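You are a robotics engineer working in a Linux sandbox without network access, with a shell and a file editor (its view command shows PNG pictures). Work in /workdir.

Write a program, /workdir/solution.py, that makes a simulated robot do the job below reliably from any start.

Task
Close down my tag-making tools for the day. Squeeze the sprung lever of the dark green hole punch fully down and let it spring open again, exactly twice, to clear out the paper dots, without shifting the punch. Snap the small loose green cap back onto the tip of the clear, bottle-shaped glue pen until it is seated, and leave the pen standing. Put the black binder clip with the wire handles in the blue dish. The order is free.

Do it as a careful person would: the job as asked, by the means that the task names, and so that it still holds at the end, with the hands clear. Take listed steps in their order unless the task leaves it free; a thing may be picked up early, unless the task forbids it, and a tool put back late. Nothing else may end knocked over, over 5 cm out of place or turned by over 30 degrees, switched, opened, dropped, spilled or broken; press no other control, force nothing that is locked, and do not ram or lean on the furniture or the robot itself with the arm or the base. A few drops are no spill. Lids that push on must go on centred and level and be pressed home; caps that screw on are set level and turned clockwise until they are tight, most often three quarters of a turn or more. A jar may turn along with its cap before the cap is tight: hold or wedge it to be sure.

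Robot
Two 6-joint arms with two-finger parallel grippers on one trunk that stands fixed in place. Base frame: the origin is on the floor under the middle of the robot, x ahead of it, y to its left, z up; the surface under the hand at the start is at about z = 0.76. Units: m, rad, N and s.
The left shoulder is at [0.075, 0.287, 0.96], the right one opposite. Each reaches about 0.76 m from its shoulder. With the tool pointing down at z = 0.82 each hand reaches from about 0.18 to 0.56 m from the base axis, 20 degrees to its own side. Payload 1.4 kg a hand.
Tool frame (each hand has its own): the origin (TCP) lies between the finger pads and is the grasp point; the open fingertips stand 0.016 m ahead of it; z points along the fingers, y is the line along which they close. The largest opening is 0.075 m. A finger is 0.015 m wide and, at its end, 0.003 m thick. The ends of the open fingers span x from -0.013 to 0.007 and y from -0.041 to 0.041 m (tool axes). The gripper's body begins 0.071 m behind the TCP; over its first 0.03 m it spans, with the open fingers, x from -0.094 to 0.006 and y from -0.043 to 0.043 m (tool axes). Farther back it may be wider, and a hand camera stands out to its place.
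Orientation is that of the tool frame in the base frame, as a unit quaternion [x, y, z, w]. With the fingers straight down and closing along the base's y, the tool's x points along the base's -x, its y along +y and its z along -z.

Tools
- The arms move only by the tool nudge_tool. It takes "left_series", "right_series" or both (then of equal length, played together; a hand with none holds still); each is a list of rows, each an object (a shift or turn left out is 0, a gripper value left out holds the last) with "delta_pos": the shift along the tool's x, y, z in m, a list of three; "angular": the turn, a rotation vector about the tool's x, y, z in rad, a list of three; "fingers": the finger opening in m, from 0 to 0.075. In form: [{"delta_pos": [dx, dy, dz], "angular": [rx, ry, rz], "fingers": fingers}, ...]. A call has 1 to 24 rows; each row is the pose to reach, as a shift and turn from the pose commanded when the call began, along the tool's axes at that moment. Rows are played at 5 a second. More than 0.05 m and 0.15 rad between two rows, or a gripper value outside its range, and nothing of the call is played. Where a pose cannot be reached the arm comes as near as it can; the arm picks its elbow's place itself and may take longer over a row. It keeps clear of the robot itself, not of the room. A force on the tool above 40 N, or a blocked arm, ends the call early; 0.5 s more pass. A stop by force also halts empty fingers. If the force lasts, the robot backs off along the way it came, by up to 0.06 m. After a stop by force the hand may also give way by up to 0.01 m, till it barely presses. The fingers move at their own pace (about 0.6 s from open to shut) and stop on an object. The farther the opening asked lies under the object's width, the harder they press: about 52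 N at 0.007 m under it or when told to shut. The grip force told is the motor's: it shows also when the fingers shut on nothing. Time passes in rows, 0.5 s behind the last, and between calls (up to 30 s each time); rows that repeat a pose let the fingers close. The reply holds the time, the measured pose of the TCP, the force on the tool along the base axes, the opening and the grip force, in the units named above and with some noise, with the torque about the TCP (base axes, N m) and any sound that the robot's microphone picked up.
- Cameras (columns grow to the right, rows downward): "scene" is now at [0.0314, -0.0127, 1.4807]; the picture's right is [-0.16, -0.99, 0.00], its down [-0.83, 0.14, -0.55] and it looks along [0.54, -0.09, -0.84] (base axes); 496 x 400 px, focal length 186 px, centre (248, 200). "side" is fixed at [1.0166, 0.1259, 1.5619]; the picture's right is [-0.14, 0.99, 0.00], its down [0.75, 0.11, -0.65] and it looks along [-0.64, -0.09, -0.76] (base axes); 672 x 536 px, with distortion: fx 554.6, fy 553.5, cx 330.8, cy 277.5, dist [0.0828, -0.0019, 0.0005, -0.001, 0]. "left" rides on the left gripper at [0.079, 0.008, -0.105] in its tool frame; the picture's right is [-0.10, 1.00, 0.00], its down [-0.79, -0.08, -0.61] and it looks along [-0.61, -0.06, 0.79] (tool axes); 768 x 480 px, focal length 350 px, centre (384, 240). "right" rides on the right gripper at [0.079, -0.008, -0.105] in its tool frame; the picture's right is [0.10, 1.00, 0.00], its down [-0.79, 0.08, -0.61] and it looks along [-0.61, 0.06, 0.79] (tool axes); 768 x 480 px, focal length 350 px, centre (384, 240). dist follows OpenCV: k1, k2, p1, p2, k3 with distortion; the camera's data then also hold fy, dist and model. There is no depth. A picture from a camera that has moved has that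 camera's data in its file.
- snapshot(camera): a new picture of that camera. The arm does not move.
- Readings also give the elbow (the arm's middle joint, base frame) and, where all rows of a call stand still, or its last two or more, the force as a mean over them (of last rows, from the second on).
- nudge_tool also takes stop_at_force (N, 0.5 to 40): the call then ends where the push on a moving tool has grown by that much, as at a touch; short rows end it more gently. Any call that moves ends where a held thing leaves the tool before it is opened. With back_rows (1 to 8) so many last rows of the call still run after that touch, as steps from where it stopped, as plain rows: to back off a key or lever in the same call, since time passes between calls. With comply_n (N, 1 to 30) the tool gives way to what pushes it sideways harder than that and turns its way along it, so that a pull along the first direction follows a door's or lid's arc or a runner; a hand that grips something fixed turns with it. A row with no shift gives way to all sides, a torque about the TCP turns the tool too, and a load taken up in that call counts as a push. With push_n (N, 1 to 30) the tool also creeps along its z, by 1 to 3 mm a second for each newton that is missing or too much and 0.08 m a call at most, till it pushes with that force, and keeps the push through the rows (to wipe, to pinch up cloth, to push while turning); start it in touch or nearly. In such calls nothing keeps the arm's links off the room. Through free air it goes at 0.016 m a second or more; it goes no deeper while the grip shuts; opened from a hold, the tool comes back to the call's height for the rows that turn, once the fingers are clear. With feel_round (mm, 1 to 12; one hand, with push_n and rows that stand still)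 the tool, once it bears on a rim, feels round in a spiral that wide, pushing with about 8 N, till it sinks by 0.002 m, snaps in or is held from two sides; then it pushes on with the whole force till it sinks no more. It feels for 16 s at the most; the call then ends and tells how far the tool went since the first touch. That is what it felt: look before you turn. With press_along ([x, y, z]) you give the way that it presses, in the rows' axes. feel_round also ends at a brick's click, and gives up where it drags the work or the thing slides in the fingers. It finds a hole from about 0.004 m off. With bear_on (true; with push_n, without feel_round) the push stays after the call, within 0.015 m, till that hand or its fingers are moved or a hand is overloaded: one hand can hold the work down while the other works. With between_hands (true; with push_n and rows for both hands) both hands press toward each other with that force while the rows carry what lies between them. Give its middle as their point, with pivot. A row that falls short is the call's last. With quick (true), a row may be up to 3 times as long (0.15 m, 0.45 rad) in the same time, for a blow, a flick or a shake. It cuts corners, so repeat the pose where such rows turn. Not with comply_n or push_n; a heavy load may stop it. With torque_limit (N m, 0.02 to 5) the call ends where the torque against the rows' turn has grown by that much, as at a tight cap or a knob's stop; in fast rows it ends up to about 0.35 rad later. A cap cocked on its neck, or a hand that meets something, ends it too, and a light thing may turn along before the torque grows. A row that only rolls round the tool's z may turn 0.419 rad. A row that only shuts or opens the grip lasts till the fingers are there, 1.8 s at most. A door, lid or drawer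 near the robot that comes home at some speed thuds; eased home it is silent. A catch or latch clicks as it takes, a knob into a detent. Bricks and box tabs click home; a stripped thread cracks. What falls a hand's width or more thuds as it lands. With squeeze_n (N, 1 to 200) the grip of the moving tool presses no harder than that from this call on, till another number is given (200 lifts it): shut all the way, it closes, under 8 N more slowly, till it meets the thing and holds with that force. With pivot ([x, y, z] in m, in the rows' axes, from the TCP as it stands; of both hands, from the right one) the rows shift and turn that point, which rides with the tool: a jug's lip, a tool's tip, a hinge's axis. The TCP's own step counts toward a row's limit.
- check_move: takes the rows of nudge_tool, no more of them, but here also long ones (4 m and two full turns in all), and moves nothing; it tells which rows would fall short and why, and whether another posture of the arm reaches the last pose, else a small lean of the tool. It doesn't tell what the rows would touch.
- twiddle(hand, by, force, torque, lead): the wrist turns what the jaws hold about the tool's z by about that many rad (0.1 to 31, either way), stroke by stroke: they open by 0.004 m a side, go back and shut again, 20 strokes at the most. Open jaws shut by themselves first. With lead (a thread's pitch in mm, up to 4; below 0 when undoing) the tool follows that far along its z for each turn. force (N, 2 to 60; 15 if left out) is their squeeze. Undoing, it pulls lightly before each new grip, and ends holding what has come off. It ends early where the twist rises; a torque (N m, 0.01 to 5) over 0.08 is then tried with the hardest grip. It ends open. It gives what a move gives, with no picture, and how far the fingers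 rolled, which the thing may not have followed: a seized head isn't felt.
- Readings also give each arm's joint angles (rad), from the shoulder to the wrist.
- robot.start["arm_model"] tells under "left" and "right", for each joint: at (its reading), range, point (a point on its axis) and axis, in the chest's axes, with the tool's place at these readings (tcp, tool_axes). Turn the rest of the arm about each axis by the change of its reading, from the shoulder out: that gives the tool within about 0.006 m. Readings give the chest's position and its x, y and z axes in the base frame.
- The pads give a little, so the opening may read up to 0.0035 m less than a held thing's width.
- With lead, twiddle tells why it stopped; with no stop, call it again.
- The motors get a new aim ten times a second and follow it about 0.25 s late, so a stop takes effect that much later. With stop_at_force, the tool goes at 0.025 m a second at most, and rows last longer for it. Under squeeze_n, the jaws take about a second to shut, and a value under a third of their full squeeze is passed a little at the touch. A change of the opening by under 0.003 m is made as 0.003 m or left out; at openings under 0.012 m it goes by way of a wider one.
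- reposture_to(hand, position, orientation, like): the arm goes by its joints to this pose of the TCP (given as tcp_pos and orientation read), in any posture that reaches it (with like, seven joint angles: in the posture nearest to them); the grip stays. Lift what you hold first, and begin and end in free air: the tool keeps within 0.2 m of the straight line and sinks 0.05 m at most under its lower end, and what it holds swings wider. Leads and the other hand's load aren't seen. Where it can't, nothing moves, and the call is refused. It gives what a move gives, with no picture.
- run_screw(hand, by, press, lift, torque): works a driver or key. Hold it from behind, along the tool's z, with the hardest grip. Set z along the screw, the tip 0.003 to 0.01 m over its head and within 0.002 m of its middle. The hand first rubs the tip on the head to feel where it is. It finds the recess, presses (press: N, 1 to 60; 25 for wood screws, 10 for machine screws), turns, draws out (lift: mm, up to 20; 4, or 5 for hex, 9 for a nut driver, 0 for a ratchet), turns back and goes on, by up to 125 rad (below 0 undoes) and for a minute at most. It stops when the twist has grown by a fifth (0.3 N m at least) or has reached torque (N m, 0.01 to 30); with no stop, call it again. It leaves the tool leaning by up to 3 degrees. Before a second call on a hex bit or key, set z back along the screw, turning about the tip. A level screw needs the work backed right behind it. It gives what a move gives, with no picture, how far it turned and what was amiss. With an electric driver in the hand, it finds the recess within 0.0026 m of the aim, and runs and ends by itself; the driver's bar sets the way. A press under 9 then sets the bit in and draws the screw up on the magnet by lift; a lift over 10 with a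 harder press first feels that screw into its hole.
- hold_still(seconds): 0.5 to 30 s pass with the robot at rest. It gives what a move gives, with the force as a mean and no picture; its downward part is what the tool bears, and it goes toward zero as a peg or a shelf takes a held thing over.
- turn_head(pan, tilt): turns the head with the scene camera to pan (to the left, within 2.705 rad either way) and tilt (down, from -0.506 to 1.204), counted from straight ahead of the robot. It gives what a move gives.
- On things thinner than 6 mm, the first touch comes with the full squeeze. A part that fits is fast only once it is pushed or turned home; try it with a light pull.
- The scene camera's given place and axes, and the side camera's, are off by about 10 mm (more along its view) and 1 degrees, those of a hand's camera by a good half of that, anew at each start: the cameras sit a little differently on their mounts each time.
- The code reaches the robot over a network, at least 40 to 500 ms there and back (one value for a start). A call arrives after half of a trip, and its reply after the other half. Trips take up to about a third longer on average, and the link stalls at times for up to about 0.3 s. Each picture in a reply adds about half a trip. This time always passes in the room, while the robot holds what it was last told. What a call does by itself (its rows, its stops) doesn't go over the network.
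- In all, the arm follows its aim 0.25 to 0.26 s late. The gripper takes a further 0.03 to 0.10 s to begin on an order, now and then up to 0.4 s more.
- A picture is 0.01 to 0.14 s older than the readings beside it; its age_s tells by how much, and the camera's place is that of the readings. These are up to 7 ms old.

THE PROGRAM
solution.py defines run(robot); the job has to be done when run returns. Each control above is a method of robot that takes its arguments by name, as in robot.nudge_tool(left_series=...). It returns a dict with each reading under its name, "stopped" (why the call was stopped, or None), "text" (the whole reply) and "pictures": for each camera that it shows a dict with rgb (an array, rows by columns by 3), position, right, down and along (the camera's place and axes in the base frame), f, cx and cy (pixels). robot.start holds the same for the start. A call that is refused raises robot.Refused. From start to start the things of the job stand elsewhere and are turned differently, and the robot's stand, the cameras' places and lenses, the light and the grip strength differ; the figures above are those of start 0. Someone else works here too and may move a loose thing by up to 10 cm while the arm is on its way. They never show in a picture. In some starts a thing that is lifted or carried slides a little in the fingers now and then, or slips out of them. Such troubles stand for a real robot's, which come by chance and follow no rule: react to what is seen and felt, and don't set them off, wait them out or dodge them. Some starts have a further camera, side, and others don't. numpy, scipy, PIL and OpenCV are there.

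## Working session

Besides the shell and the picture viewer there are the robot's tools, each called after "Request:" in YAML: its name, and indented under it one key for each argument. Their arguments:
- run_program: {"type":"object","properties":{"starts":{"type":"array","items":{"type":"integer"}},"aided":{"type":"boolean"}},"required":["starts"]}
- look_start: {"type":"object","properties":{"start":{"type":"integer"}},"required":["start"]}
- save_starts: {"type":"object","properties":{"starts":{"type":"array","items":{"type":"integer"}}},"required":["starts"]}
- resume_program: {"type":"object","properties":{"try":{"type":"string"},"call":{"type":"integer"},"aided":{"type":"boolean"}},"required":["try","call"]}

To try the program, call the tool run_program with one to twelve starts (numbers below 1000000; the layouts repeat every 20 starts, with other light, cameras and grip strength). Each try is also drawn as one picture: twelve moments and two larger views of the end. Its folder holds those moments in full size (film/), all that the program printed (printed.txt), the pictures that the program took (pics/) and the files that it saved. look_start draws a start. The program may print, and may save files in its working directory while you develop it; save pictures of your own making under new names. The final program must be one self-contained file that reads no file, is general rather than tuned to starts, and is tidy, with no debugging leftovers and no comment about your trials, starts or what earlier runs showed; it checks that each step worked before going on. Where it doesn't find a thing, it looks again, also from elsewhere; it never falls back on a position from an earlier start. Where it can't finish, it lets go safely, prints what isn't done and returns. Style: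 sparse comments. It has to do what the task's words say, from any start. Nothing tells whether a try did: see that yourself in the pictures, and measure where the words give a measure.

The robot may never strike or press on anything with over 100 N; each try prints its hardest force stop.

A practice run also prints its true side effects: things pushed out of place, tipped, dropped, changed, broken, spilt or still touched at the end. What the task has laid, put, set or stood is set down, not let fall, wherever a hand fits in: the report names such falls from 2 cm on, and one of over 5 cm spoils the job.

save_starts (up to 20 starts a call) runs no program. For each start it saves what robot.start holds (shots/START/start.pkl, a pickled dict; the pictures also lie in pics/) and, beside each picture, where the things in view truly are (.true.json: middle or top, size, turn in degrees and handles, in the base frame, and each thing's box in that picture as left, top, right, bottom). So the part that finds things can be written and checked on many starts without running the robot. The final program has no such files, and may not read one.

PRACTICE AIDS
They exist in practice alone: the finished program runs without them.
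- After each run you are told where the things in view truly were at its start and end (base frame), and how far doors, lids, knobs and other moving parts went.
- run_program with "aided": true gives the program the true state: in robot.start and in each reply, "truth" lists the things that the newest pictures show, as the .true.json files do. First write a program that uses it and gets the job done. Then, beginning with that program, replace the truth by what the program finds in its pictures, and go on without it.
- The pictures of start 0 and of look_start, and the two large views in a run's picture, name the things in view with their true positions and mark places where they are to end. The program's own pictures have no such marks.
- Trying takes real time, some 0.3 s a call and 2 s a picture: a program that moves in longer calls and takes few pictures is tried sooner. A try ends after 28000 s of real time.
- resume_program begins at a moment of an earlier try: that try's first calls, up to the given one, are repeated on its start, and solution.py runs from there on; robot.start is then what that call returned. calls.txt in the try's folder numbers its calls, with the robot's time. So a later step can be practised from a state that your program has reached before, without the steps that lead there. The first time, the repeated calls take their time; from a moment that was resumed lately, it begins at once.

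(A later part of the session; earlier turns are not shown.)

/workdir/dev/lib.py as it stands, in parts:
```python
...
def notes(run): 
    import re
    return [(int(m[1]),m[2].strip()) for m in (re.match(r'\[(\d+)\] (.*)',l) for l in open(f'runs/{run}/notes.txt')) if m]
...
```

```bash
cd /workdir; for d in runs/056_start*; do echo == $d; python3 - $d <<'E'
import sys,re
prev=None;n=0
for l in open(sys.argv[1]+'/notes.txt'):
    if 'TRUE' in l:
        m=re.search(r"'glue p': \((\[.*?\]), \[.*?\], (.*?)\)",l)
        if m and m.group(1)!=prev:
            prev=m.group(1);print(l.split()[0],'  pen at',prev,m.group(2))
            if float(prev.strip('[]').split(',')[2])<0.79: break
    else: print(l.rstrip()[:150])
E
done
```

```text
== runs/056_start7430
[3]   pen at [0.525, 0.03, 0.817] -136.0
[34] links [7, 13, 6, 7, 14, 11, 7, 7, 6, 10, 4, 8, 11, 6, 7, 4] [True, True]
[34] find cap 0 [np.float64(0.89), np.float64(0.75), 0.6] [ 0.4753 -0.0263  0.    ]
[34] find glue pen 3 [np.float64(0.75)] [0.5202 0.0162 0.    ]
[34] find hole punch 4 [np.float64(0.85)] [ 0.3105 -0.1884  5.4535]
[34] find binder clip 5 [np.float64(0.62)] [0.5811 0.0328 2.4605]
[34] find blue dish 6 [np.float64(0.89)] [0.5941 0.1614 0.    ]
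[36] plan move left [ 0.3471 -0.2141 -0.9131] [-0.0866  0.05    0.    ]
[38]   check blue dish 0.97 1.0 [0.1 0.3 0. ] 0.97
[42]   check glue pen 0.69 1.0 [-0.  -0.7  0. ] 0.69
[42]     beside blue dish 0.92 0.16
[44]   check glue pen 0.7 1.0 [-0.  -0.6  0. ] 0.7
[44]     beside blue dish 0.94 0.16
[46]   settle 2 [ 0.5 -1.5  0.3 -4.5 -8.9 -2.3]
[47] REPLY ['stopped in row 4 (left hand): the held thing left the tool; the commanded pose is now the measured one']
[51] AGAIN the fingers missed the glue pen
[53]   pen at [0.583, -0.01, 0.775] -123.0
== runs/056_start7443
[3]   pen at [0.438, -0.062, 0.817] -107.0
[34] links [7, 9, 4, 6, 14, 11, 6, 9, 9, 11, 8, 10, 10, 5, 5, 4] [True, True]
[34] find cap 0 [np.float64(0.85), np.float64(0.75), 0.6] [ 0.4005 -0.0038  0.    ]
[34] find glue pen 3 [np.float64(0.73)] [ 0.4295 -0.0515  0.    ]
[34] find hole punch 4 [np.float64(0.84)] [ 0.2442 -0.1742  5.4693]
[34] find binder clip 5 [np.float64(0.88)] [0.3258 0.0757 0.3273]
[34] find blue dish 6 [np.float64(0.82)] [0.518  0.2637 0.    ]
[36] plan move left [ 0.2956 -0.2808 -0.9131] [-0.05    0.0866  0.    ]
[40]   check glue pen 0.7 1.0 [ 0.4 -0.4  0. ] 0.7
[42]   check glue pen 0.67 1.0 [ 0.3 -0.2  0. ] 0.67
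[43]   settle 1 [ 0.8 -0.5 -0.  -4.3 -4.8  0.2]
[46] AGAIN the fingers missed the glue pen
[50]   pen at [0.492, -0.138, 0.775] -91.0
== runs/056_start7447
[3]   pen at [0.463, -0.035, 0.817] 15.0
[34] links [8, 13, 5, 6, 12, 11, 6, 6, 10, 11, 7, 9, 9, 5, 6, 4] [True, True]
[34] find cap 0 [np.float64(0.88), np.float64(0.76), 0.6] [0.4345 0.022  0.    ]
[34] find glue pen 3 [np.float64(0.81)] [ 0.4521 -0.0345  0.    ]
[34] find hole punch 4 [np.float64(0.87)] [ 0.2752 -0.1451  5.4919]
[34] find binder clip 5 [np.float64(0.79)] [0.5386 0.1294 3.7833]
[34] find blue dish 6 [np.float64(0.88)] [0.6467 0.2062 0.    ]
[36] plan move left [ 0.3104 -0.2644 -0.9131] [-0.0866  0.05    0.    ]
[40]   check glue pen 0.85 1.0 [-0.1 -0.5  0. ] 0.85
[42]   check glue pen 0.85 1.0 [-0.1 -0.5  0. ] 0.85
[43]   settle 1 [ 1.2  0.9  0.3 -3.  -3.7  1.1]
[44]   pen width 0.027
[45] REPLY ['stopped in row 5 (left hand): the held thing left the tool; the commanded pose is now the measured one']
[46] AGAIN it slipped out of the fingers
[51]   pen at [0.459, -0.033, 0.817] 13.0
[55] find glue pen 3 [np.float64(0.83)] [ 0.4482 -0.0327  0.    ]
[57] plan move left [ 0.3098 -0.2651 -0.9131] [0.05   0.0866 0.    ]
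[61]   check glue pen 0.86 1.0 [-0.4  0.   0. ] 0.86
[63]   check glue pen 0.85 1.0 [-0.1 -0.2  0. ] 0.85
[68]   settle 5 [-0.4 -0.2  1.  -0.9  3.4  0.7]
[69]   pen width 0.0209
[72] REPLY ['stopped in row 4 (left hand): the held thing left the tool; the commanded pose is now the measured one']
[73] AGAIN it slipped out of the fingers
[77]   pen at [0.562, 0.013, 0.775] 55.0
```

```bash
cd /workdir; cat src/e_job.py | sed -n 1,400p
```

```text
# ---------------------------------------------------------------- the job

# Where a hand looks from: heading towards the other arm, radius, height, lean, twist.
SWEEP = [(0.75, 0.27, 0.23, 0.0, 0.0), (1.0, 0.33, 0.2, 0.15, -0.45), (0.95, 0.46, 0.19, 0.45, 0.1),
         (0.6, 0.47, 0.19, 0.5, 0.5), (0.5, 0.36, 0.21, 0.15, 0.55), (0.3, 0.38, 0.22, 0.3, -0.1),
         (0.25, 0.5, 0.19, 0.5, -0.3), (-0.1, 0.47, 0.2, 0.4, 0.3)]
TWISTS = (0, -0.3, 0.3, -0.6, 0.6, -0.9, 0.9, -1.25, 1.25)
PINCH, NECK = 0.0055, 0.089
SHORT = 0.0013  # a sinking hand holds the cap this much short of its aim
TRAVEL = np.radians(22)


@lru_cache
def skin(width):
    """Points on and in the fingers, and on and in the rest of a hand."""
    t = np.linspace(0, 1, 8)[:, None, None]
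    i, j = np.triu_indices(8, 1)
    parts = [(part[i] + t * (part[j] - part[i])).reshape(-1, 3) for part in gripper(width)]
    return np.vstack(parts[:2]), np.vstack(parts[2:])


def lean_of(R):
    return np.arctan2(-R[2, 0], -R[2, 2])


class Job:
    def __init__(self, robot):
        self.rig = Rig(robot)
        self.arms = list(self.rig.arms.values())
        self.places, self.last, self.trusted, self.watched = {}, {}, set(), [PEN, DISH]
        self.carried, self.shifted, self.misses, self.strokes = None, False, 0, 0

    # ------------------------------------------------------------ looking

    def sweep(self, arm):
        self.take_up(arm)
        views = []
        for inward, radius, height, lean, twist in SWEEP:
            heading = -arm.side * inward
            R = attitude(heading - arm.side * twist, lean)
            arm.travel(spot(arm.foot + radius * flat(heading), height), R)
            views.append(self.rig.look(arm))
        return views

    def survey(self):
        survey = self.rig.survey
        for arm in self.arms:
            self.sweep(arm)
            survey.measure_tips(arm.hand, arm.read("width"))
        survey.polish()
        for view in survey.views:
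            self.rig.mask(view)
        note("links", [v.links for v in survey.views], [b.tips is not None for b in survey.bodies.values()])  #D
        for thing in (CAP, PEN, PUNCH, CLIP, DISH):
            self.spot_in(thing, survey.views)

    def surveyed(self):
        return any(view.pinned for view in self.rig.survey.views)

    def forget(self, thing):
        self.places = {shape: place for shape, place in self.places.items() if shape.name != thing.name}
        self.trusted &= set(self.places)

    def spot_in(self, thing, views):
        """Finds a thing in these views, however it lies."""
        self.forget(thing)
        found = [(*shape.find(views), shape) for shape in SHAPES if shape.name == thing.name]
        _, place, shape = max(found, key=lambda f: f[0] * (f[1] is not None))
        note("find", thing.name, SHAPES.index(shape), [round(f[0], 2) for f in found], place)  #D
        if place is None:
            return False
        self.places[shape] = self.last[thing.name] = pen_axis(views, place)[0] if shape is PEN else place
        return True

    def view_of(self, arm, place, height=0.0, twist=0.0):
        """A picture of a place, from above everything."""
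        heading = arm.heading(place)
        target = spot(arm.foot + np.clip(arm.distance(place), 0.26, 0.85) * flat(heading), height)
        for turned in heading + twist * np.array([1, 0.5, 0]):
            for slant, back in ((0.6, 0.3), (0.75, 0.33), (0.9, 0.38), (1.05, 0.46), (0.42, 0.3), (0.2, 0.3)):
                R = attitude(turned, slant - 0.37)
                p = target - (back - height) * (flat(turned) * np.sin(slant) - UP * np.cos(slant)) - R @ arm.body.lens
                p[2] = max(p[2], HIGH + 0.018)
                if arm.reaches(p, R):
                    self.take_up(arm).travel(p, R)
                    return self.rig.look(arm)
        raise Trouble("a place is out of the hand's sight")

    def handiest(self, place):
        """The arm to look at a place with: the one that is at work, if it holds something."""
        return min(self.arms, key=lambda arm: abs(arm.distance(place) - 0.45) - bool(arm.held))

    def take_up(self, arm):
        self.rig.other(arm).park()
        return arm

    def seek(self, thing):
        """Looks for a thing round its last place, then all over the table."""
        last = self.last.get(thing.name, np.array([0.45, 0, 0]))
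        arm = self.handiest(last)
        views = [self.view_of(arm, last + shift * flat(arm.heading(last)), twist=twist)
                 for shift, twist in ((0, -0.6), (-0.06, 0), (0.04, 0.6))]
        for further in ([arm] if arm.held else [arm, self.rig.other(arm)]) + [None]:
            if self.spot_in(thing, views):
                return
            if further:
                views += self.sweep(further)
        raise Trouble(f"the {thing.name} is nowhere to be seen")

    def shape_of(self, thing):
        """The shape that a thing has as it lies now."""
        if not any(shape.name == thing.name for shape in self.places):
            self.seek(thing)
        return next(shape for shape in self.places if shape.name == thing.name)

    def place_of(self, thing):
        shape = self.shape_of(thing)
        return self.places[shape]

    def still_there(self, shape, view):
        """False if the picture shows that a thing has left its place."""
        last = self.places[shape]
        before, seen = shape.judge([view], last)
        if shape in self.trusted or seen < 0.1:
            note("  BLIND", shape.name)  #D
            return True
        place = shape.fit([view], last)
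        score = shape.judge([view], place)[0]
        note("  check", shape.name, round(score, 2), round(seen, 2), ((place - last) * 1000).round(1), round(before, 2))  #D
        return score > 0.8 * shape.enough and (shape.alike(place, last) or before > 0.75 * score)

    def has_moved(self, shape):
        """Finds a thing anew after a doubtful picture. If it has stayed put, such pictures no longer count."""
        before = self.places[shape]
        self.seek(shape)
        if shape in self.places and shape.alike(self.places[shape], before):
            self.trusted.add(shape)
            return False
        return True

    def give_up(self, why, *shapes):
        """Ends a step that cannot be planned, unless a new look shows one of these things elsewhere."""
        raise (Again if any(self.has_moved(shape) for shape in shapes) else Trouble)(why)

    def neighbours(self, shape, among=(PEN, DISH)):
        """The bulky things that could be moved into the way of a hand that goes for this one."""
        return [other for other in among if other is not shape and other in self.places
                and norm((self.places[other] - self.places[shape])[:2]) < 0.24]

    def come_over(self, arm, shape, p, R, width):
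        """Makes sure of what stands round a thing, and then goes to a pose above it."""
        for other in self.neighbours(shape):
            if not self.still_there(other, self.view_of(arm, self.places[other])) and self.has_moved(other):
                raise Again(f"the {other.name} was moved")
        self.take_up(arm).travel(p, R, width)

    def expect(self, shape, arm):
        """A picture that shows a thing in its place, and none of its neighbours gone."""
        view = self.rig.look(arm)
        if not self.still_there(shape, view):
            self.has_moved(shape)
            raise Again(f"the {shape.name} did not show in its place")
        for other in self.neighbours(shape, self.watched):
            before = self.places[other]
            score, seen = other.judge([view], before)
            note("    beside", other.name, round(score, 2), round(seen, 2))  #D
            if seen > 0.3 and score < other.enough + 0.03:
                self.seek(other)
                if other.alike(self.places[other], before):
                    self.watched.remove(other)
                raise Again(f"the {other.name} did not show in its place")
        return view

    # ------------------------------------------------------------ planning

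    def room(self, arm, poses, width, spare):
        """How near the hand, with its camera's line of sight, comes to the table and to other things."""
        fingers, rest = skin(width)
        whole = np.vstack([rest, fingers, np.linspace(arm.body.lens, TIP, 12), arm.cargo])
        least = 1.0
        for p, R, *_ in poses:
            points = p + whole @ R.T
            least = min(least, points[:len(rest), 2].min() - TABLE)
            for shape, place in self.places.items():
                near = points[:len(rest)] if shape is spare else points
                for along, radius, height in shape.bulk:
                    out = np.linalg.norm(near[:, :2] - place[:2] - along * flat(place[2])[:2], axis=1) - radius
                    least = min(least, np.hypot(np.maximum(out, 0), np.maximum(near[:, 2] - TABLE - height, 0)).min())
        return least

    def stance(self, arm, options, width, spare, limit=np.inf, force=5):
        """Of (cost, p, R, ...) poses, the cheapest that the hand can come down to and press with this force."""
        best = None
        for cost, p, R, *more in sorted(options, key=lambda option: option[0]):
            if cost >= limit:
                break
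            room = self.room(arm, [(p, R)], width, spare)
            if room < 0.005 or cost + 60 * max(0.025 - room, 0) >= limit:
                continue
            q, miss = arm.joints(p, R, 0.06)
            if miss > 5e-4 or not arm.reaches(p + 0.02 * UP, R):
                continue
            cost += 0.6 * (not arm.reaches(p + 0.015 * flat(arm.heading(p)), R))
            room = min(room, self.room(arm, map(arm.body.tool, arm.ascent(q)), width, spare))
            cost += 60 * max(0.025 - room, 0)
            if room > 0.005 and cost < limit and (not force or self.take_up(arm).allowed(q, force)):
                best, limit = (cost, p, R, *more), cost
        return best

    @staticmethod
    def twists(arm, target, lean, point, twists=TWISTS):
        """Poses of one lean that bring a point of the tool to the target."""
        for twist in twists:
            R = attitude(arm.heading(target) + twist, lean)
            yield 0.6 * abs(twist), target - R @ point, R

    def free_spots(self, near, distances, radius):
        """Bare bits of table round a place, clear of all things that aren't at that place."""
        ring = radius * np.vstack([CIRCLE, CIRCLE / 2])
        others = [(spot(place) + along * flat(place[2]), size) for shape, place in self.places.items()
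                  for along, size, _ in shape.bulk if norm(place[:2] - near[:2]) > 0.01]
        for distance in distances:
            for angle in np.arange(12 if distance else 1) * np.pi / 6:
                p = spot(near) + distance * flat(angle)
                if all(norm(p - middle) > size + radius for middle, size in others):
                    if any(view.bareness(p + ring) > 0.9 for view in self.rig.survey.views):
                        yield p

    # ------------------------------------------------------------ taking up and putting back

    def lift(self, arm, shape, cargo):
        """Takes note of what the shut fingers hold, as points in the tool frame, and raises it."""
        p, R = arm.pose()
        arm.held, arm.cargo, self.carried = arm.read("width"), cargo, (arm, shape, p, R)
        self.forget(shape)
        arm.move(p + 0.03 * UP, R, pace=0.015)

    def set_down(self, arm, p, R):
        """Puts what the hand holds on the table, with the tool above p."""
        p = spot(p, 0.0005 - (arm.cargo @ R[2]).min())
        arm.travel(p + 0.025 * UP, R)
        arm.move(p + 0.004 * UP, R, pace=0.008)
        arm.settle(p, R, aside=0.003, tries=5)
        self.last[self.carried[1].name], self.carried = p, None
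        arm.release(arm.held + 0.02)
        arm.move(p + 0.03 * UP, R, pace=0.012)
        arm.rise()

    def clear_hands(self):
        """Puts back what is still held; what was lost will be sought under the hand."""
        if self.carried:
            arm, shape, p, R = self.carried
            try:
                if arm.held:
                    self.set_down(arm, p, R)
            finally:
                if self.carried and not arm.held:
                    self.last[shape.name], self.carried = arm.pose(TIP)[0], None

    # ------------------------------------------------------------ the cap

    def plan_cap(self, cap, spare):
        pen = spot(self.places[PEN], COLLAR + PINCH)
        best = (np.inf, None, None)
        for lean in (0.42, 0.32, 0.52, 0.2, 0.62, 0.72, 0.8):
            for arm in self.arms:
                cost = 2.5 * abs(lean - 0.4) + 2 * max(arm.distance(cap), arm.distance(pen))
                pick = self.stance(arm, self.twists(arm, cap, lean, TIP), 0.035, spare, best[0] - cost)
                if pick:
                    cost += pick[0]
                    put = self.stance(arm, self.twists(arm, pen, lean, TIP), 0.035, PEN, best[0] - cost, 20)
                    best = (cost + put[0], arm, pick[2]) if put else best
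        note("plan cap", best[0], best[1] and best[1].hand, best[1] and best[2][:, 2])  #D
        return best[1:]

    def close_in(self, arm, shape, R, height):
        """Comes down over the cap, looking at it again and again, and shuts the fingers at this height."""
        self.come_over(arm, shape, spot(self.places[shape], height + 0.07) - R @ TIP, R, 0.035)
        views = []
        for above in (0.07, 0.036, 0.004):
            arm.move(spot(self.places[shape], height + above) - R @ TIP, R, pace=0.012)
            views.append(self.expect(shape, arm))
            self.places[shape] = shape.fit(views, self.places[shape])
        arm.settle(spot(self.places[shape], height), R, TIP)
        if not 0.007 < arm.grip(GENTLE) < 0.017:
            self.miss(arm, shape, 0.035)

    def miss(self, arm, shape, width):
        arm.fingers(width)
        arm.rise(pace=0.015)
        self.forget(shape)
        raise Again(f"the fingers missed the {shape.name}")

    def held_cap(self, arm, view, rim, axes):
        """Where the cap's rim is in the tool frame; None if it doesn't show as it should."""
        p, R = arm.body.holder(view)
        patch = Patch(view, CAP, p + R @ rim, R @ axes)
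        across = np.cross([0, 1, 0], rim - arm.body.lens)
        steps = np.c_[[0, 1, 0], across / norm(across)]

        def score(shift):
            return patch.score(p + R @ (rim + steps @ shift), R @ axes)[0]

        still = np.zeros(2)
        shift = climb(score, still, np.full(2, 0.002))
        note("  held", round(score(shift), 2), (shift * 1000).round(1), arm.read("width"), round(score(still), 2))  #D
        if score(shift) < 0.5:
            return None
        doubtful = score(shift) < 0.8 and score(still) > 0.7 * score(shift)
        return rim if doubtful else rim + steps @ shift

    def pick_cap(self, arm, shape, R):
        base = shape.points[:, 2].min()
        self.close_in(arm, shape, R, base + PINCH)
        p, R = arm.pose()
        rim = self.held_cap(arm, self.rig.look(arm), R.T @ (spot(self.places[shape], base) - p) * [1, 0, 1], R.T)
        if rim is None:
            self.miss(arm, shape, 0.035)
        self.rig.snapped = False
        self.lift(arm, shape, rim + CAP.points @ R)
        return rim, R.T

    def aim_cap(self, arm, rim, axes, R):
        """Lines the cap up over the nozzle by sight. Gives the rim and the pen's axis as the arm reckons it."""
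        pen, axis, first = self.places[PEN], spot(self.places[PEN]), rim
        for _ in range(3):
            arm.settle(axis + (NOZZLE + 0.006) * UP, R, rim, up=0.002)
            view = self.rig.look(arm)
            rim = self.held_cap(arm, view, rim, axes)
            if rim is not None:
                arm.cargo = rim + CAP.points @ axes.T
            if rim is None or norm(rim - first) > 0.004:
                raise Again("the cap slid in the fingers")
            seen, plain = pen_axis([view], pen)
            note("  axis", round(plain, 2), (seen - pen) * 1000)  #D
            if plain < 0.28 or norm(seen - pen) > 0.004:
                return rim, None
            p, held = arm.body.holder(view)
            side = R[:, 1]
            off = (spot(seen) - p - held @ rim) @ side
            axis += side * ((arm.pose(rim)[0] - axis) @ side + off)
            note("  off", round(off * 1000, 1))  #D
            if abs(off) < 0.001:
                break
        return rim, axis

    def lower_cap(self, arm, rim, R, axis):
        """Lowers the cap over the nozzle; False if its rim stays on the nozzle's tip."""
        arm.settle(axis + (NOZZLE + 0.004) * UP, R, rim, 0.0007, 0.002)
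        at_tip = 0
        for _ in range(25):
            off = arm.pose(rim)[0] - axis
            note("  lower", (off * 1000).round(1), ((arm.aim - arm.q()) * 1000).round(1))  #D
            at_tip = at_tip + 1 if abs(off[2] - NOZZLE) < 0.002 else 0
            if off[2] < COLLAR + 0.004 or (arm.aim - arm.q())[1] > (0.018 if at_tip > 3 else 0.035):
                break
            waiting = off[2] > NOZZLE + 0.002 and norm(off[:2]) > 0.0013
            arm.creep(axis + (off[2] - 0.003 * (not waiting)) * UP, R, rim)
        return off[2] < NOZZLE - 0.005

    def press_cap(self, arm, rim, axis):
        """Presses straight down till the cap snaps."""
        arm.grip(FIRM)
        q0, lead, trim = arm.q(), 0.5 * (arm.aim - arm.q()), np.zeros(6)
        J = arm.body.tool(q0, rim)[2]
        q0 = q0 + arm.correction(np.r_[axis + COLLAR * UP - arm.pose(rim)[0], 0, 0, 0], J)

        def lean_on(force):
            arm.glide([arm.bearing(q0, force, rim) + lead + trim])
            off = arm.pose(rim)[0] - axis
            note("  press", round(force, 1), (off * 1000).round(1), arm.read("force"), round(arm.push(rim), 1), ((arm.q() - q0) * 1000).round(1))  #D
            trim[:] += 0.6 * arm.correction(np.r_[-off[:2], 0, 0, 0, 0], J)
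            return norm(off[:2]) < 0.007 and off[2] > COLLAR - 0.004 - 0.0003 * force

        force, steady = 0.0, True
        while steady and not self.rig.snapped and force < min(13 + 1.5 * self.misses, 19):
            force += 1.5
            steady = lean_on(force)
        if self.rig.snapped:
            lean_on(force + 2)
        arm.glide(np.linspace(arm.aim, arm.q(), 6)[1:])
        arm.grip(GENTLE)
        note("  press eased", ((arm.pose(rim)[0] - axis) * 1000).round(1), arm.read("force"))  #D

    def seat_cap(self, arm, rim, axes):
        """One try at bringing the held cap onto the pen."""
        pen = self.places[PEN]
        put = self.stance(arm, self.twists(arm, spot(pen, COLLAR), lean_of(axes.T), rim), 0.035, PEN, force=18)
        if put is None:
            raise Again("this hand cannot bring the cap to the pen")
        R = put[2]
        arm.travel(spot(pen, 0.145) - R @ rim, R)
        arm.move(spot(pen, 0.122) - R @ rim, R, pace=0.012)
        rim, axis = self.aim_cap(arm, rim, axes, R)
        if axis is not None:
            ahead = np.cross(R[:, 1], UP)
            axis += (0, 0.002, 0, -0.002)[self.misses % 4] * ahead
            if self.lower_cap(arm, rim, R, axis + SHORT * ahead):
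                self.press_cap(arm, rim, axis)
            if self.rig.snapped:
```

```bash
cd /workdir; cat src/e_job.py | sed -n 400,760p
```

```text
            if self.rig.snapped:
                return
            note("NOSNAP", self.misses)  #D
            self.misses += 1
            arm.move(axis + (NOZZLE + 0.008) * UP - R @ rim, R, pace=0.008)
        self.seek(PEN)

    def cap_pen(self):
        self.place_of(PEN)
        shape = self.shape_of(CAP)
        if shape is LYING_CAP:
            return self.stand_cap()
        arm, R = self.plan_cap(spot(self.places[shape], shape.points[:, 2].min() + PINCH),
                               PEN if shape is CAP_ON_PEN else CAP)
        if arm is None:
            return self.move_pen(shape, "no hand can bring the cap to the pen")
        rim, axes = self.pick_cap(arm, shape, R)
        for _ in range(2):
            self.seat_cap(arm, rim, axes)
            if self.rig.snapped:
                self.places[CAP_ON_PEN] = self.last[CAP.name] = self.places[PEN]
                self.carried = None
                barred = CLIP in self.places and DISH in self.places and not self.plan_clip(force=0)
                return self.leave_pen(arm, self.plan_shift(arm, arm.pose()[1]) if barred else None)
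        raise Again("the cap did not snap on")

    def leave_pen(self, arm, shift):
        """Lets go of the cap on the pen, after setting the pen aside by the shift, if there is one."""
        p, R = arm.pose()
        if shift is not None:
            note("plan shift", arm.hand, shift)  #D
            self.shifted = True
            arm.move(p + 0.01 * UP, R, pace=0.005)
            arm.move(p + shift + 0.008 * UP, R, pace=0.008)
            arm.settle(p + shift + 0.003 * UP, R, aside=0.002, up=0.002, tries=4)
            arm.settle(p + shift, R, aside=0.002, tries=4)
            self.places[PEN] = self.places[CAP_ON_PEN] = self.places[CAP_ON_PEN] + (arm.pose()[0] - p) * [1, 1, 0]
        arm.release(0.04)
        p, R = arm.pose()
        arm.move(p + 0.04 * UP, R, pace=0.012)
        arm.rise()

    def stand_cap(self):
        """Stands the lying cap on its rim, or else lays it so that this can be done next."""
        cap = self.places[LYING_CAP]
        wide, ahead = TWISTS + (-1.6, 1.6, -1.95, 1.95), TWISTS[:3]
        ways = [(np.pi, 0.8, -0.42, wide), (np.pi, 0.7, -0.5, wide), (0, -0.45, 0.8, wide)]
        for lean in (0.4, 0.15, 0.65):
            ways += [(np.pi, lean, lean, ahead), (0, lean, lean, wide[-2:])]
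        for (end, before, after, twists), arm in product(ways, sorted(self.arms, key=lambda arm: arm.distance(cap))):
            R = attitude(cap[2] + end, before)
            if not self.stance(arm, [(0, spot(cap, 0.0045) - R @ TIP, R)], 0.035, LYING_CAP):
                continue
            options = [(cost + 5 * norm(free - spot(cap)), p, R2)
                       for free in self.free_spots(cap, (0, 0.05, 0.1, 0.15), 0.025)
                       for cost, p, R2 in self.twists(arm, free + 0.006 * UP, after, TIP, twists)
                       if before != after or 0.38 < arm.distance(free) < 0.5]
            put = self.stance(arm, options, 0.035, LYING_CAP)
            if put:
                note("plan stand", arm.hand, end, before, after, put[0], put[1])  #D
                self.close_in(arm, LYING_CAP, R, 0.0045)
                (p, R), (origin, axes) = arm.pose(), Shape.pose(self.places[LYING_CAP])
                self.lift(arm, LYING_CAP, (origin + LYING_CAP.points @ axes.T - p) @ R)
                return self.set_down(arm, *put[1:])
        return self.move_pen(LYING_CAP, "the cap lies where no hand can stand it up")

    def plan_move(self, cap):
        """How to take the bare pen by its collar, and a shift that brings it well away from the cap."""
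        pen = spot(self.places[PEN])
        spots = [free for free in self.free_spots(pen, (0.045, 0.1), 0.028) if norm(pen - cap) < 0.11 < norm(free - cap)]
        ways = [(abs(arm.distance(free) - 0.42) + norm(free - pen), arm, free - pen)
                for free in spots for arm in self.arms]
        for _, arm, shift in sorted(ways, key=lambda way: way[0]):
            options = [(cost + abs(lean - 0.4), p, R, arm, shift) for lean in (0.42, 0.2, 0.62)
                       for cost, p, R in self.twists(arm, pen + NECK * UP, lean, TIP) if arm.reaches(p + shift, R)]
            pick = self.stance(arm, options, 0.05, PEN)
            if pick:
                return pick[1:]
        return None

    def move_pen(self, shape, why):
        """Takes the bare pen out of the way of the hand that goes for the cap."""
        plan = self.plan_move(spot(self.places[shape]))
        if plan is None:
            return self.give_up(why, shape, PEN)
        p, R, arm, shift = plan
        note("plan move", arm.hand, R[:, 2], shift)  #D
        self.come_over(arm, PEN, p + 0.05 * UP, R, 0.05)
        for above in (0.03, 0.004):
            arm.move(p + above * UP, R, pace=0.012)
            self.expect(PEN, arm)
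        arm.settle(p, R, aside=0.0015)
        if not 0.017 < arm.grip(GENTLE) < 0.028:
            self.miss(arm, PEN, 0.05)
        note("  pen width", arm.read("width"))  #D
        here, held = arm.pose()
        self.lift(arm, PEN, (spot(self.places[PEN]) + lathe((0, 11), (55, 18)) - here) @ held)
        return self.set_down(arm, p + shift, R)

    def pen_capped(self):
        """Whether the cap has snapped and shows on the pen, which may have shifted under it."""
        if not (self.rig.snapped and CAP_ON_PEN in self.places):
            return False
        last = self.places[CAP_ON_PEN]
        view = self.view_of(self.handiest(last), last, COLLAR)
        place = CAP_ON_PEN.fit([view], last, 0.005)
        score, seen = CAP_ON_PEN.judge([view], place)
        note("  capped", round(score, 2), round(seen, 2), ((place - last) * 1000).round(1))  #D
        if score > 0.55 and seen > 0.5:
            self.places[CAP_ON_PEN] = place
        else:
            self.seek(CAP)
        if CAP_ON_PEN in self.places:
            self.places[PEN] = self.places[CAP_ON_PEN]
        return CAP_ON_PEN in self.places

    # ------------------------------------------------------------ the clip

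    def plan_clip(self, limit=np.inf, force=5):
        """How to take the clip by its two ends, best with the lean that it takes to reach the dish."""
        clip, options = self.places[CLIP], []
        arm = min(self.arms, key=lambda arm: arm.distance(self.places[DISH]))
        needed = np.interp(arm.distance(self.places[DISH]), (0.47, 0.66), (0, 0.8))
        leans = (0.45, 0.35, 0.2, 0.05, -0.15, -0.35, 0.55, 0.65, 0.75, 0.82)
        for end, skew, lean, bank in product((0, np.pi), np.arange(-5, 6) * 0.15, leans, (0, -0.1, 0.1, -0.2, 0.2)):
            heading = clip[2] + end + skew
            twist = abs(wrap(heading - arm.heading(clip)))
            if twist < 2.1:
                R = turn(bank * flat(heading)) @ attitude(heading, lean)
                target = spot(clip, 0.006 + 0.016 * abs(bank)) - 0.001 * flat(clip[2])
                cost = 2 * abs(skew) + 2 * skew ** 2 + 4 * abs(bank) + abs(lean - 0.45) + 2 * max(needed - lean, 0)
                options.append((cost + 0.2 * twist, target - R @ TIP, R, arm))
        return self.stance(arm, options, 0.055, CLIP, limit, force)

    def plan_shift(self, arm, R):
        """A small shift of the pen, the only one that it gets, to make room for taking the clip."""
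        pen, clip, best = self.places[PEN], spot(self.places[CLIP]), (np.inf, None)
        spots = [] if self.shifted else self.free_spots(pen, [0.036], 0.018)
        for free in sorted(spots, key=lambda free: -norm(free - clip))[:4]:
            self.places[PEN] = free * [1, 1, 0]
            pick = arm.reaches(free + COLLAR * UP - R @ TIP, R) and self.plan_clip(best[0], force=0)
            best = (pick[0], free - spot(pen)) if pick else best
        self.places[PEN] = pen
        return best[1]

    def shift_pen(self):
        """Takes the capped pen out of the way of the hand that goes for the clip."""
        if CAP_ON_PEN in self.places:
            height = COLLAR + PINCH + 0.002  # fingertips that close on the collar tip the pen over
            arm, R = self.plan_cap(spot(self.places[PEN], height), PEN)
            shift = self.plan_shift(arm, R) if arm else None
            if shift is not None:
                self.close_in(arm, CAP_ON_PEN, R, height)
                return self.leave_pen(arm, shift)
        return self.give_up("no hand can get at the clip", CLIP)

    def plan_drop(self, arm, middle, lean):
        """A pose that holds the clip, whose middle is given in the tool frame, on the dish's floor."""
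        dish, options = spot(self.places[DISH]), []
        leans = [new for new in lean + np.arange(-1, 9) * 0.15 if -0.2 < new < 0.8] + [0.82, 0.85, 0.88]
        for short in np.arange(5) * 0.004:
            for new in leans:
                for cost, p, R in self.twists(arm, dish - short * flat(arm.heading(dish)), new, middle):
                    points = p + arm.cargo @ R.T - dish
                    out = np.linalg.norm(points[:, :2], axis=1)
                    floor = np.interp(out, (0.022, 0.036, 0.046, 0.054), (0.004, 0.01, 0.021, 0.033))
                    cost += 1.5 * abs(new - lean) + 120 * short
                    options.append((cost, p + UP * np.max(floor - points[:, 2]), R))
        return self.stance(arm, options, 0.045, DISH)

    def pick_clip(self, arm, p, R):
        """Takes up the clip, and gives its middle in the tool frame."""
        self.come_over(arm, CLIP, p + 0.07 * UP, R, 0.055)
        for above in (0.07, 0.036):
            arm.move(p + above * UP, R)
            self.expect(CLIP, arm)
        arm.settle(p + 0.025 * UP, R, aside=0.002, up=0.005)
        arm.move(p + 0.003 * UP, R, pace=0.01)
        arm.settle(p, R, aside=0.0015, up=0.0015)
        arm.grip(GENTLE)
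        width = arm.grip(FIRM)
        note("  clip width", width)  #D
        if not 0.026 < width < 0.04:
            self.miss(arm, CLIP, 0.055)
        (p, R), clip = arm.pose(), self.places[CLIP]
        body = R.T @ (spot(clip) - p) * [1, 0, 1]
        heading = np.arctan2(-R[0, 1], R[1, 1])
        axes = R.T @ turn(UP * (heading + np.pi * (np.cos(heading - clip[2]) < 0)))
        self.lift(arm, CLIP, body + np.vstack([CLIP.points, block(6, 12, 42, 7, 9)]) @ axes.T)
        return body + axes @ (0.008, 0, 0)

    def carry(self, arm, p, R):
        """Carries low over the table where the way is clear, else high."""
        here, facing = arm.pose()
        path = arm.line(np.r_[here[:2], max(here[2], p[2])], facing, arm.q())
        path += arm.line(p, R, path[-1])
        poses = [arm.body.tool(q) for q in path]
        if all(pose[0][2] > p[2] - 0.002 for pose in poses) and self.room(arm, poses, 0.035, DISH) > 0.025:
            note("  low")  #D
            if arm.follow(path, pace=0.025):
                raise Again(f"the {arm.hand} arm was stopped on its way")
        else:
            arm.travel(p, R)

    def stow_clip(self):
        self.place_of(CLIP)
        if self.clip_stowed():
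            return None
        pick = self.plan_clip()
        if pick is None:
            return self.shift_pen()
        note("plan clip", pick[0], pick[2][:, 2])  #D
        _, p, R, arm = pick
        middle, lean = self.pick_clip(arm, p, R), lean_of(R)
        for _ in range(3):
            drop = self.plan_drop(arm, middle, lean)
            if drop is None:
                raise Trouble("the dish is out of reach")
            _, p, R = drop
            note("plan drop", drop[0], R[:, 2], p - spot(self.places[DISH]))  #D
            self.carry(arm, p + 0.044 * UP, R)
            if self.still_there(DISH, self.rig.look(arm)):
                arm.settle(p + 0.04 * UP, R, aside=0.004, up=0.006, tries=3)
                arm.move(p + 0.004 * UP, R, pace=0.012)
                arm.settle(p, R, aside=0.003, up=0.002, tries=3)
                note("  clip width", arm.read("width"))  #D
                if self.still_there(DISH, self.rig.look(arm)):
                    self.last[CLIP.name], self.carried = self.places[DISH], None
                    arm.release(0.045)
                    arm.move(p + 0.05 * UP, R, pace=0.015)
                    return arm.rise()
            self.seek(DISH)
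        raise Trouble("the dish is not where it was seen")

    def clip_stowed(self):
        dish = self.place_of(DISH)
        if CLIP in self.places:
            return norm(self.places[CLIP][:2] - dish[:2]) < 0.035
        arm = self.handiest(dish)
        view = self.view_of(arm, dish)
        if not self.still_there(DISH, view):
            self.seek(DISH)
            dish = self.places[DISH]
            view = self.view_of(self.handiest(dish), dish)
        inside, outline = (cv2.convexHull(np.round(view.project(spot(dish) + points)).astype(np.int32))
                           for points in (lathe((33, 52)), CLIP.points))
        mask = cv2.fillConvexPoly(np.zeros_like(view.clear), inside, 255) & view.clear
        black = np.sum(view.paints["black"][mask > 0] > 127) / cv2.contourArea(outline)
        note("  black in dish", round(black, 2))  #D
        return black > 0.12

    # ------------------------------------------------------------ the punch

    def paddle(self, angle):
        """The point of the lever that the fingers press, with the lever turned down by this angle."""
        p, R = Shape.pose(self.places[PUNCH])
        return p + R @ ([-0.036, 0, 0.034] + turn([0, angle, 0]) @ [0.078, 0, 0.0266])

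    def lever_angle(self, arm):
        p, R = Shape.pose(self.places[PUNCH])
        x, _, z = R.T @ (arm.pose(TOE)[0] - p) - [-0.036, 0, 0.034]
        return np.arctan2(0.0266, 0.078) - np.arctan2(z, x)

    def plan_punch(self):
        self.place_of(PUNCH)
        target, best = self.paddle(TRAVEL), None
        for arm in sorted(self.arms, key=lambda arm: arm.distance(target)):
            options = [(cost + 2 * abs(lean - 0.3) + 3 * arm.distance(target), p, R, arm)
                       for lean in (0.3, 0.15, 0, 0.45, 0.6) for cost, p, R in self.twists(arm, target, lean, TOE)]
            best = self.stance(arm, options, 0.03, PUNCH, best[0] if best else np.inf, 42) or best
        if best is None:
            self.give_up("no hand can get at the punch", PUNCH)
        note("plan punch", best[0], best[3].hand, best[2][:, 2])  #D
        return best[3], best[2]

    def stroke(self, arm, R):
        """Presses the lever to its stop and lets it up again; tells whether it was fully down."""
        def aim(angle, force):
            return arm.bearing(arm.body.joints(self.paddle(angle) - R @ TOE, R, arm.q())[0], force, TOE)

        arm.grip(FIRM)
        arm.settle(self.paddle(0) + 0.003 * UP, R, TOE, 0.0012, 0.002)
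        most = min(29, 20 * LEAD / arm.apart(aim(TRAVEL, 20), aim(TRAVEL, 0)))
        angle, force, full, shares = 0.0, 0.0, 0, [0.8, 0.6, 0.4, 0.2, 0]
        for _ in range(20):
            stood, ahead = arm.q(), np.clip(TRAVEL + 0.02 - angle, 0, 0.035)
            full += force + 2.5 > most
            stopped = arm.glide([aim(angle + ahead, min(force + 2.5, most))])
            if stopped or self.lever_angle(arm) < angle - 0.1:
                arm.aim, arm.unsure, shares = stood, True, []  # the robot now aims at where the hand stood
                break
            angle, force = self.lever_angle(arm), arm.push(TOE)
            note("  lever", np.degrees(angle).round(1), round(force, 1), arm.read("force"), ((arm.pose(TOE)[0] - self.paddle(angle)) * 1000).round(1), round(arm.apart(arm.aim, arm.q()), 3), round(most, 1))  #D
            if full == 2 or arm.read("force")[2] > 35 or (angle > 0.5 * TRAVEL and force < 6):
                break
        arm.glide([aim(share * min(angle, TRAVEL), share * 0.75 * force) for share in shares] + [aim(-0.05, 0)], 0.012)
        arm.move(self.paddle(0) + 0.02 * UP - R @ TOE, R, pace=0.012)
        return bool(force > 15 and angle > TRAVEL - (0.12 if force > 27 else 0.02))

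    def work_punch(self):
        arm, R = self.plan_punch()
        self.come_over(arm, PUNCH, self.paddle(0) + 0.06 * UP - R @ TOE, R, 0.05)
        self.expect(PUNCH, arm)
        arm.move(self.paddle(0) + 0.016 * UP - R @ TOE, R, pace=0.012)
        self.expect(PUNCH, arm)
        while self.strokes < 2:
            down = self.stroke(arm, R)
            self.strokes += down
            if not down or arm.unsure:
                self.forget(PUNCH)
                raise Again("the lever did not go smoothly down to its stop")
            arm.fingers(0.05)
            self.expect(PUNCH, arm)
        arm.rise()

    def punched(self):
        """Whether the lever has been down twice, and the punch has been seen with it up again."""
        self.place_of(PUNCH)
        return self.strokes == 2

    # ------------------------------------------------------------ the whole

    def attempt(self, step, done):
        """Works at a step till it is seen to be done; gives what is amiss if it is not."""
        amiss = "it did not work out"
        for tries_left in range(6, -1, -1):
            try:
                self.clear_hands()
                if done():
                    return None
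                if tries_left:
                    step()
            except Again as trouble:
                note("AGAIN", trouble)  #D
                amiss = str(trouble)
            except Exception as trouble:
                note("TROUBLE", trouble, "" if isinstance(trouble, Trouble) else _tb.format_exc())  #D
                return str(trouble) or repr(trouble)
        return amiss

    def withdraw(self):
        for move in [self.clear_hands] + [arm.park for arm in self.arms]:
            try:
                move()
            except Exception as trouble:
                print(f"The hands may not be clear: {trouble}.")


def run(robot):
    job = Job(robot)
    steps = {"capping the glue pen": (job.cap_pen, job.pen_capped),
             "putting the clip in the dish": (job.stow_clip, job.clip_stowed),
             "working the punch twice": (job.work_punch, job.punched)}
    amiss = dict.fromkeys(steps, job.attempt(job.survey, job.surveyed))
    if job.surveyed():
        for _ in range(2):
            amiss = {name: job.attempt(*step) for name, step in steps.items()}
    job.withdraw()
    for name, why in amiss.items():
        if why:
            print(f"Not done: {name} ({why}).")
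```

```bash
cd /workdir; cat src/c_things.py | sed -n 1,199p
```

```text
# ---------------------------------------------------------------- finding things

class Patch:
    """The part of a view round a thing, for trying outlines on."""

    SIZE = 128

    def __init__(self, view, shape, p, R, slack=0.008):
        self.view, self.shape = view, shape
        uv = view.project(p + shape.points @ R.T)
        scale = view.K[0, 0] / max((p - view.c) @ view.R[:, 2], 0.03)
        span = np.ptp(uv, axis=0).max() + 2 * (slack + shape.rim) * scale
        self.zoom = self.SIZE / span
        self.corner = (uv.min(axis=0) + uv.max(axis=0) - span) / 2
        self.rim = int(max(3, 2 * shape.rim * scale * self.zoom))
        M = np.c_[np.eye(2), -self.corner] * self.zoom
        self.paint, self.clear = (cv2.warpAffine(image, M, (self.SIZE,) * 2).astype(np.float32).ravel() / 255
                                  for image in (view.paints[shape.paint], view.clear))
        self.paint *= self.clear
        self.sharpness = min(1.0, scale * shape.span / 40) * min(1.0, scale / 1400)

    def draw(self, p, R):
        body, around = np.zeros((2, self.SIZE, self.SIZE), np.uint8)
        for solid, value in self.shape.solids:
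            uv = (self.view.project(p + solid @ R.T) - self.corner) * self.zoom
            hull = cv2.convexHull(np.round(np.clip(uv, -2000, 2000) * 16).astype(np.int32))
            cv2.fillConvexPoly(body, hull, value, cv2.LINE_AA, 4)
            cv2.fillConvexPoly(around, hull, 1, cv2.LINE_8, 4)
        return body, cv2.dilate(around, np.ones((self.rim | 1,) * 2, np.uint8))

    def score(self, p, R):
        """How well the outline and the paint agree, and how much that counts."""
        body, around = self.draw(p, R)
        body = body.ravel().astype(np.float32) / 255
        both, seen = body @ self.paint, body @ self.clear
        share = seen / max(body.sum(), 1)
        return both / max(seen + around.ravel() @ self.paint - both, 1), ramp(share, 0.1, 0.9)


def agreement(patches, p, R):
    """The mean score in several pictures, and how many pictures' worth of the thing they show."""
    scores, shares = np.array([patch.score(p, R) for patch in patches]).reshape(-1, 2).T
    weights = shares * [patch.sharpness for patch in patches]
    return scores @ weights / max(weights.sum(), 1e-6), shares.sum()


def climb(score, start, steps, fine=0.04):
    simplex = np.vstack([np.zeros(len(steps)), np.eye(len(steps))])
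    options = {"initial_simplex": simplex, "xatol": fine, "fatol": 1, "maxfev": 150}
    best = minimize(lambda v: -score(start + v * steps), simplex[0], method="Nelder-Mead", options=options)
    return start + best.x * steps


class Shape:
    """The look of a thing on the table; its place is (x, y, yaw).

    Its bulk is a list of upright cylinders: how far along the thing, radius, height.
    """

    def __init__(self, name, paint, solids, enough, bulk, covers=(), turns=False, rim=0.004, detail=None):
        self.name, self.paint, self.enough, self.bulk = name, paint, enough, bulk
        self.turns, self.rim, self.detail = turns, rim, detail
        self.solids = [(s, 255) for s in solids] + [(s, 0) for s in covers]
        self.points = np.vstack([s for s, _ in self.solids])
        self.middle = (np.vstack(solids).min(axis=0) + np.vstack(solids).max(axis=0)) / 2
        self.span = np.ptp(self.points, axis=0).max()

    @staticmethod
    def pose(place):
        return spot(place), turn(UP * place[2])

    def alike(self, one, two):
        return abs(wrap(one[2] - two[2])) < 0.25 and norm(one[:2] - two[:2]) < 0.005 + 0.03 * self.span

    def patches(self, views, place):
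        p, R = self.pose(place)
        return [Patch(view, self, p, R) for view in views if view.sees(p + self.points @ R.T).mean() > 0.3]

    def judge(self, views, place):
        return agreement(self.patches(views, place), *self.pose(place))

    def fit(self, views, place, step=0.003, fine=0.04):
        patches = [patch for patch in self.patches(views, place) if patch.score(*self.pose(place))[1] > 0]
        patches = sorted(patches, key=lambda patch: -patch.sharpness)[:6]
        if not patches:
            return place
        free = 3 if self.turns else 2
        steps = np.array([step, step, 2 * step / self.span])[:free]
        best = climb(lambda v: agreement(patches, *self.pose(np.r_[v, place[free:]]))[0], place[:free], steps, fine)
        return np.r_[best, place[free:]]

    def guesses(self, view):
        """Places at which blobs of the right paint and size could be the thing."""
        mask = ((view.paints[self.paint] > 127) & (view.clear > 0)).astype(np.uint8)
        mask = cv2.morphologyEx(mask, cv2.MORPH_OPEN, np.ones((5, 5) if self.paint == "pale" else (3, 3), np.uint8))
        _, _, stats, centres = cv2.connectedComponentsWithStats(mask)
        for area, centre in zip(stats[1:, cv2.CC_STAT_AREA], centres[1:]):
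            p = spot(view.lift(centre, self.middle[2]))
            if area < 25 or not (0.05 < p[0] < 0.87 and abs(p[1]) < 0.6) or norm(p - view.c) > 0.7:
                continue
            full = cv2.contourArea(cv2.convexHull(view.project(p + self.points).astype(np.float32)))
            if not 0.2 < area / full < 2:
                continue
            tried = []
            for yaw in np.arange(18 if self.turns else 1) * np.pi / 9:
                place = np.r_[(p - turn(UP * yaw) @ self.middle)[:2], yaw]
                tried.append((self.judge([view], place)[0], place))
            score, place = max(tried, key=lambda t: t[0])
            if score > 0.5 * self.enough:
                yield self.fit([view], place, 0.004, 0.25)

    def find(self, views, shown=1.5):
        """The best score that the thing gets in these views, and its place; None if that is too low."""
        places = [place for view in views for place in self.guesses(view)]
        places.sort(key=lambda place: -np.prod(np.minimum(self.judge(views, place), (1, 3))))
        fits = []
        while places and len(fits) < 5:
            fits.append(self.fit(views, places.pop(0)))
            places = [v for v in places if norm(v[:2] - fits[-1][:2]) > 0.5 * self.span + 0.004]
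        if self.turns:
            fits += [self.fit(views, v + np.r_[2 * self.middle[0] * flat(v[2])[:2], np.pi]) for v in fits]
        best = (self.enough, None)
        for place in fits:
            score, seen = self.judge(views, place)
            ring = spot(place) + CIRCLE * (self.span / 2 + 0.02)
            score -= 0.25 * (1 - ramp(np.mean(sorted(view.bareness(ring) for view in views)[-2:]), 0.2, 0.8))
            if self.detail:
                score -= 0.3 * ramp(-self.detail(views, place) / max(seen, 1), -1, 0)
            if seen >= shown and score > best[0]:
                best = (score, place)
        return best


def edge_strength(view, points, along):
    """How plainly edges that run this way show at these points, from -1 to 1."""
    uv = view.project(points)
    way = view.project(points + 0.0005 * along) - uv
    way /= np.linalg.norm(way, axis=-1, keepdims=True) + 1e-9
    image = np.log(cv2.GaussianBlur(view.rgb.astype(np.float32), (0, 0), 0.8) + 6)

    def sample(source, at):
        return cv2.remap(source, at.astype(np.float32), None, cv2.INTER_LINEAR)

    def change(d):
        step = sample(image, uv + d) - sample(image, uv - d)
        mean = step.mean(axis=-1)
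        return mean ** 2 + np.sum((step - mean[..., None]) ** 2, axis=-1)

    across, on = change(way[..., ::-1] * [1, -1]), change(way)
    clear = sample(cv2.erode(view.clear, np.ones((5, 5), np.uint8)), uv) > 250
    return clear * (across - on) / (across + on + 0.05 ** 2)


def pen_axis(views, place):
    """The pen's place by the edges of its foot, collar and nozzle, and how plainly they show."""
    sides = [(z, r, a, 1) for a in (-1.53, 1.53) for z, r in np.r_[np.linspace((1, 11), (16, 11.3), 8),
             np.linspace((94, 10.8), (99, 10.8), 6), np.linspace((101, 3.2), (112, 1.1), 10)]]
    arcs = [(z, r, a, 0) for z, r in ((0, 11), (93.3, 10.8)) for a in np.linspace(-1.2, 1.2, 12)]
    arcs += [(99.3, 10.8, np.pi + side * a, 0) for side in (-1, 1) for a in np.linspace(0.45, 1.3, 6)]
    z, r, a, upright = np.array(sides + arcs).T[..., None]
    offsets = np.stack(np.meshgrid(*[np.arange(-20, 21) * 0.00025] * 2, [0.0]), axis=-1).reshape(-1, 1, 3)
    total, count = np.zeros(len(offsets)), 1
    for view in views:
        angle = a + np.arctan2(view.c[1] - place[1], view.c[0] - place[0])
        outward = np.hstack([np.cos(angle), np.sin(angle), 0 * angle])
        points = spot(place) + (r * outward + z * UP) / 1000
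        total += edge_strength(view, points + offsets, np.where(upright, UP, np.cross(UP, outward))).sum(axis=1)
        count += view.sees(points, 3).sum()
    total = ndimage.gaussian_filter(total.reshape(41, 41), 1.5, mode="nearest")
    return place + offsets[np.argmax(total), 0], total.max() / count


def wire_strength(views, place):
    """How plainly the clip's wire handles show on the side that this place has them."""
    p, R = Shape.pose(place)
    points = np.array([[(x, side * (y + 0.07 * (x - 0.018)), 0.008) for x in np.arange(0.018, 0.037, 0.001)]
                       for side in (-1, 1) for y in np.arange(0.003, 0.008, 0.0005)])
    return sum(edge_strength(v, p + points @ R.T, R[:, 0]).mean(axis=1).reshape(2, -1).max(axis=1).sum() for v in views)


COLLAR, NOZZLE = 0.1, 0.1135
CAP_SOLIDS = [lathe((0, 6.6), (6, 6.6), (10, 6), (13, 5.2), (15.3, 4.3)), lathe((15, 1.9), (18, 1.5))]
CAP = Shape("cap", "green", CAP_SOLIDS, 0.6, [(0, 0.008, 0.02)])
LYING_CAP = Shape("cap", "green", [(s - 0.0045 * UP) @ turn([0, -np.pi / 2, 0]) + 0.0064 * UP for s in CAP_SOLIDS],
                  0.6, [(0.004, 0.012, 0.014)], turns=True)
CAP_ON_PEN = Shape("cap", "green", [s + COLLAR * UP for s in CAP_SOLIDS], 0.6, [])
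PEN = Shape("glue pen", "pale", [lathe((20, 11.5), (35, 14.5), (55, 16), (75, 15), (90, 12.3), (99.5, 10.8))],
            0.4, [(0, 0.022, 0.09), (0, 0.016, 0.104), (0, 0.012, 0.122)], rim=0.008)
PUNCH = Shape("hole punch", "green",
              [block(24.5, -48.5, 48.5, 3, 13), block(17, -38, -10, 13, 41),
               prism(14, (-40, 34), (-40, 37), (13, 51), (13, 48))],
              0.6, [(-0.028, 0.033, 0.043), (0, 0.028, 0.053), (0.033, 0.03, 0.065)],
              covers=[prism(17.5, (12.5, 50), (12.5, 51.5), (55.5, 63.5), (55.5, 62))], turns=True, rim=0.008)
CLIP = Shape("binder clip", "black", [prism(15.7, (-10, 0), (-2, 0), (10.5, 5.5), (7, 13.5), (-9, 16))],
             0.5, [(0, 0.02, 0.018), (0.028, 0.014, 0.012)], turns=True, detail=wire_strength)
DISH = Shape("blue dish", "blue", [lathe((12, 41), (22, 49), (33, 55))], 0.6, [(0, 0.056, 0.034)], rim=0.01)
SHAPES = (CAP, LYING_CAP, CAP_ON_PEN, PEN, PUNCH, CLIP, DISH)
```

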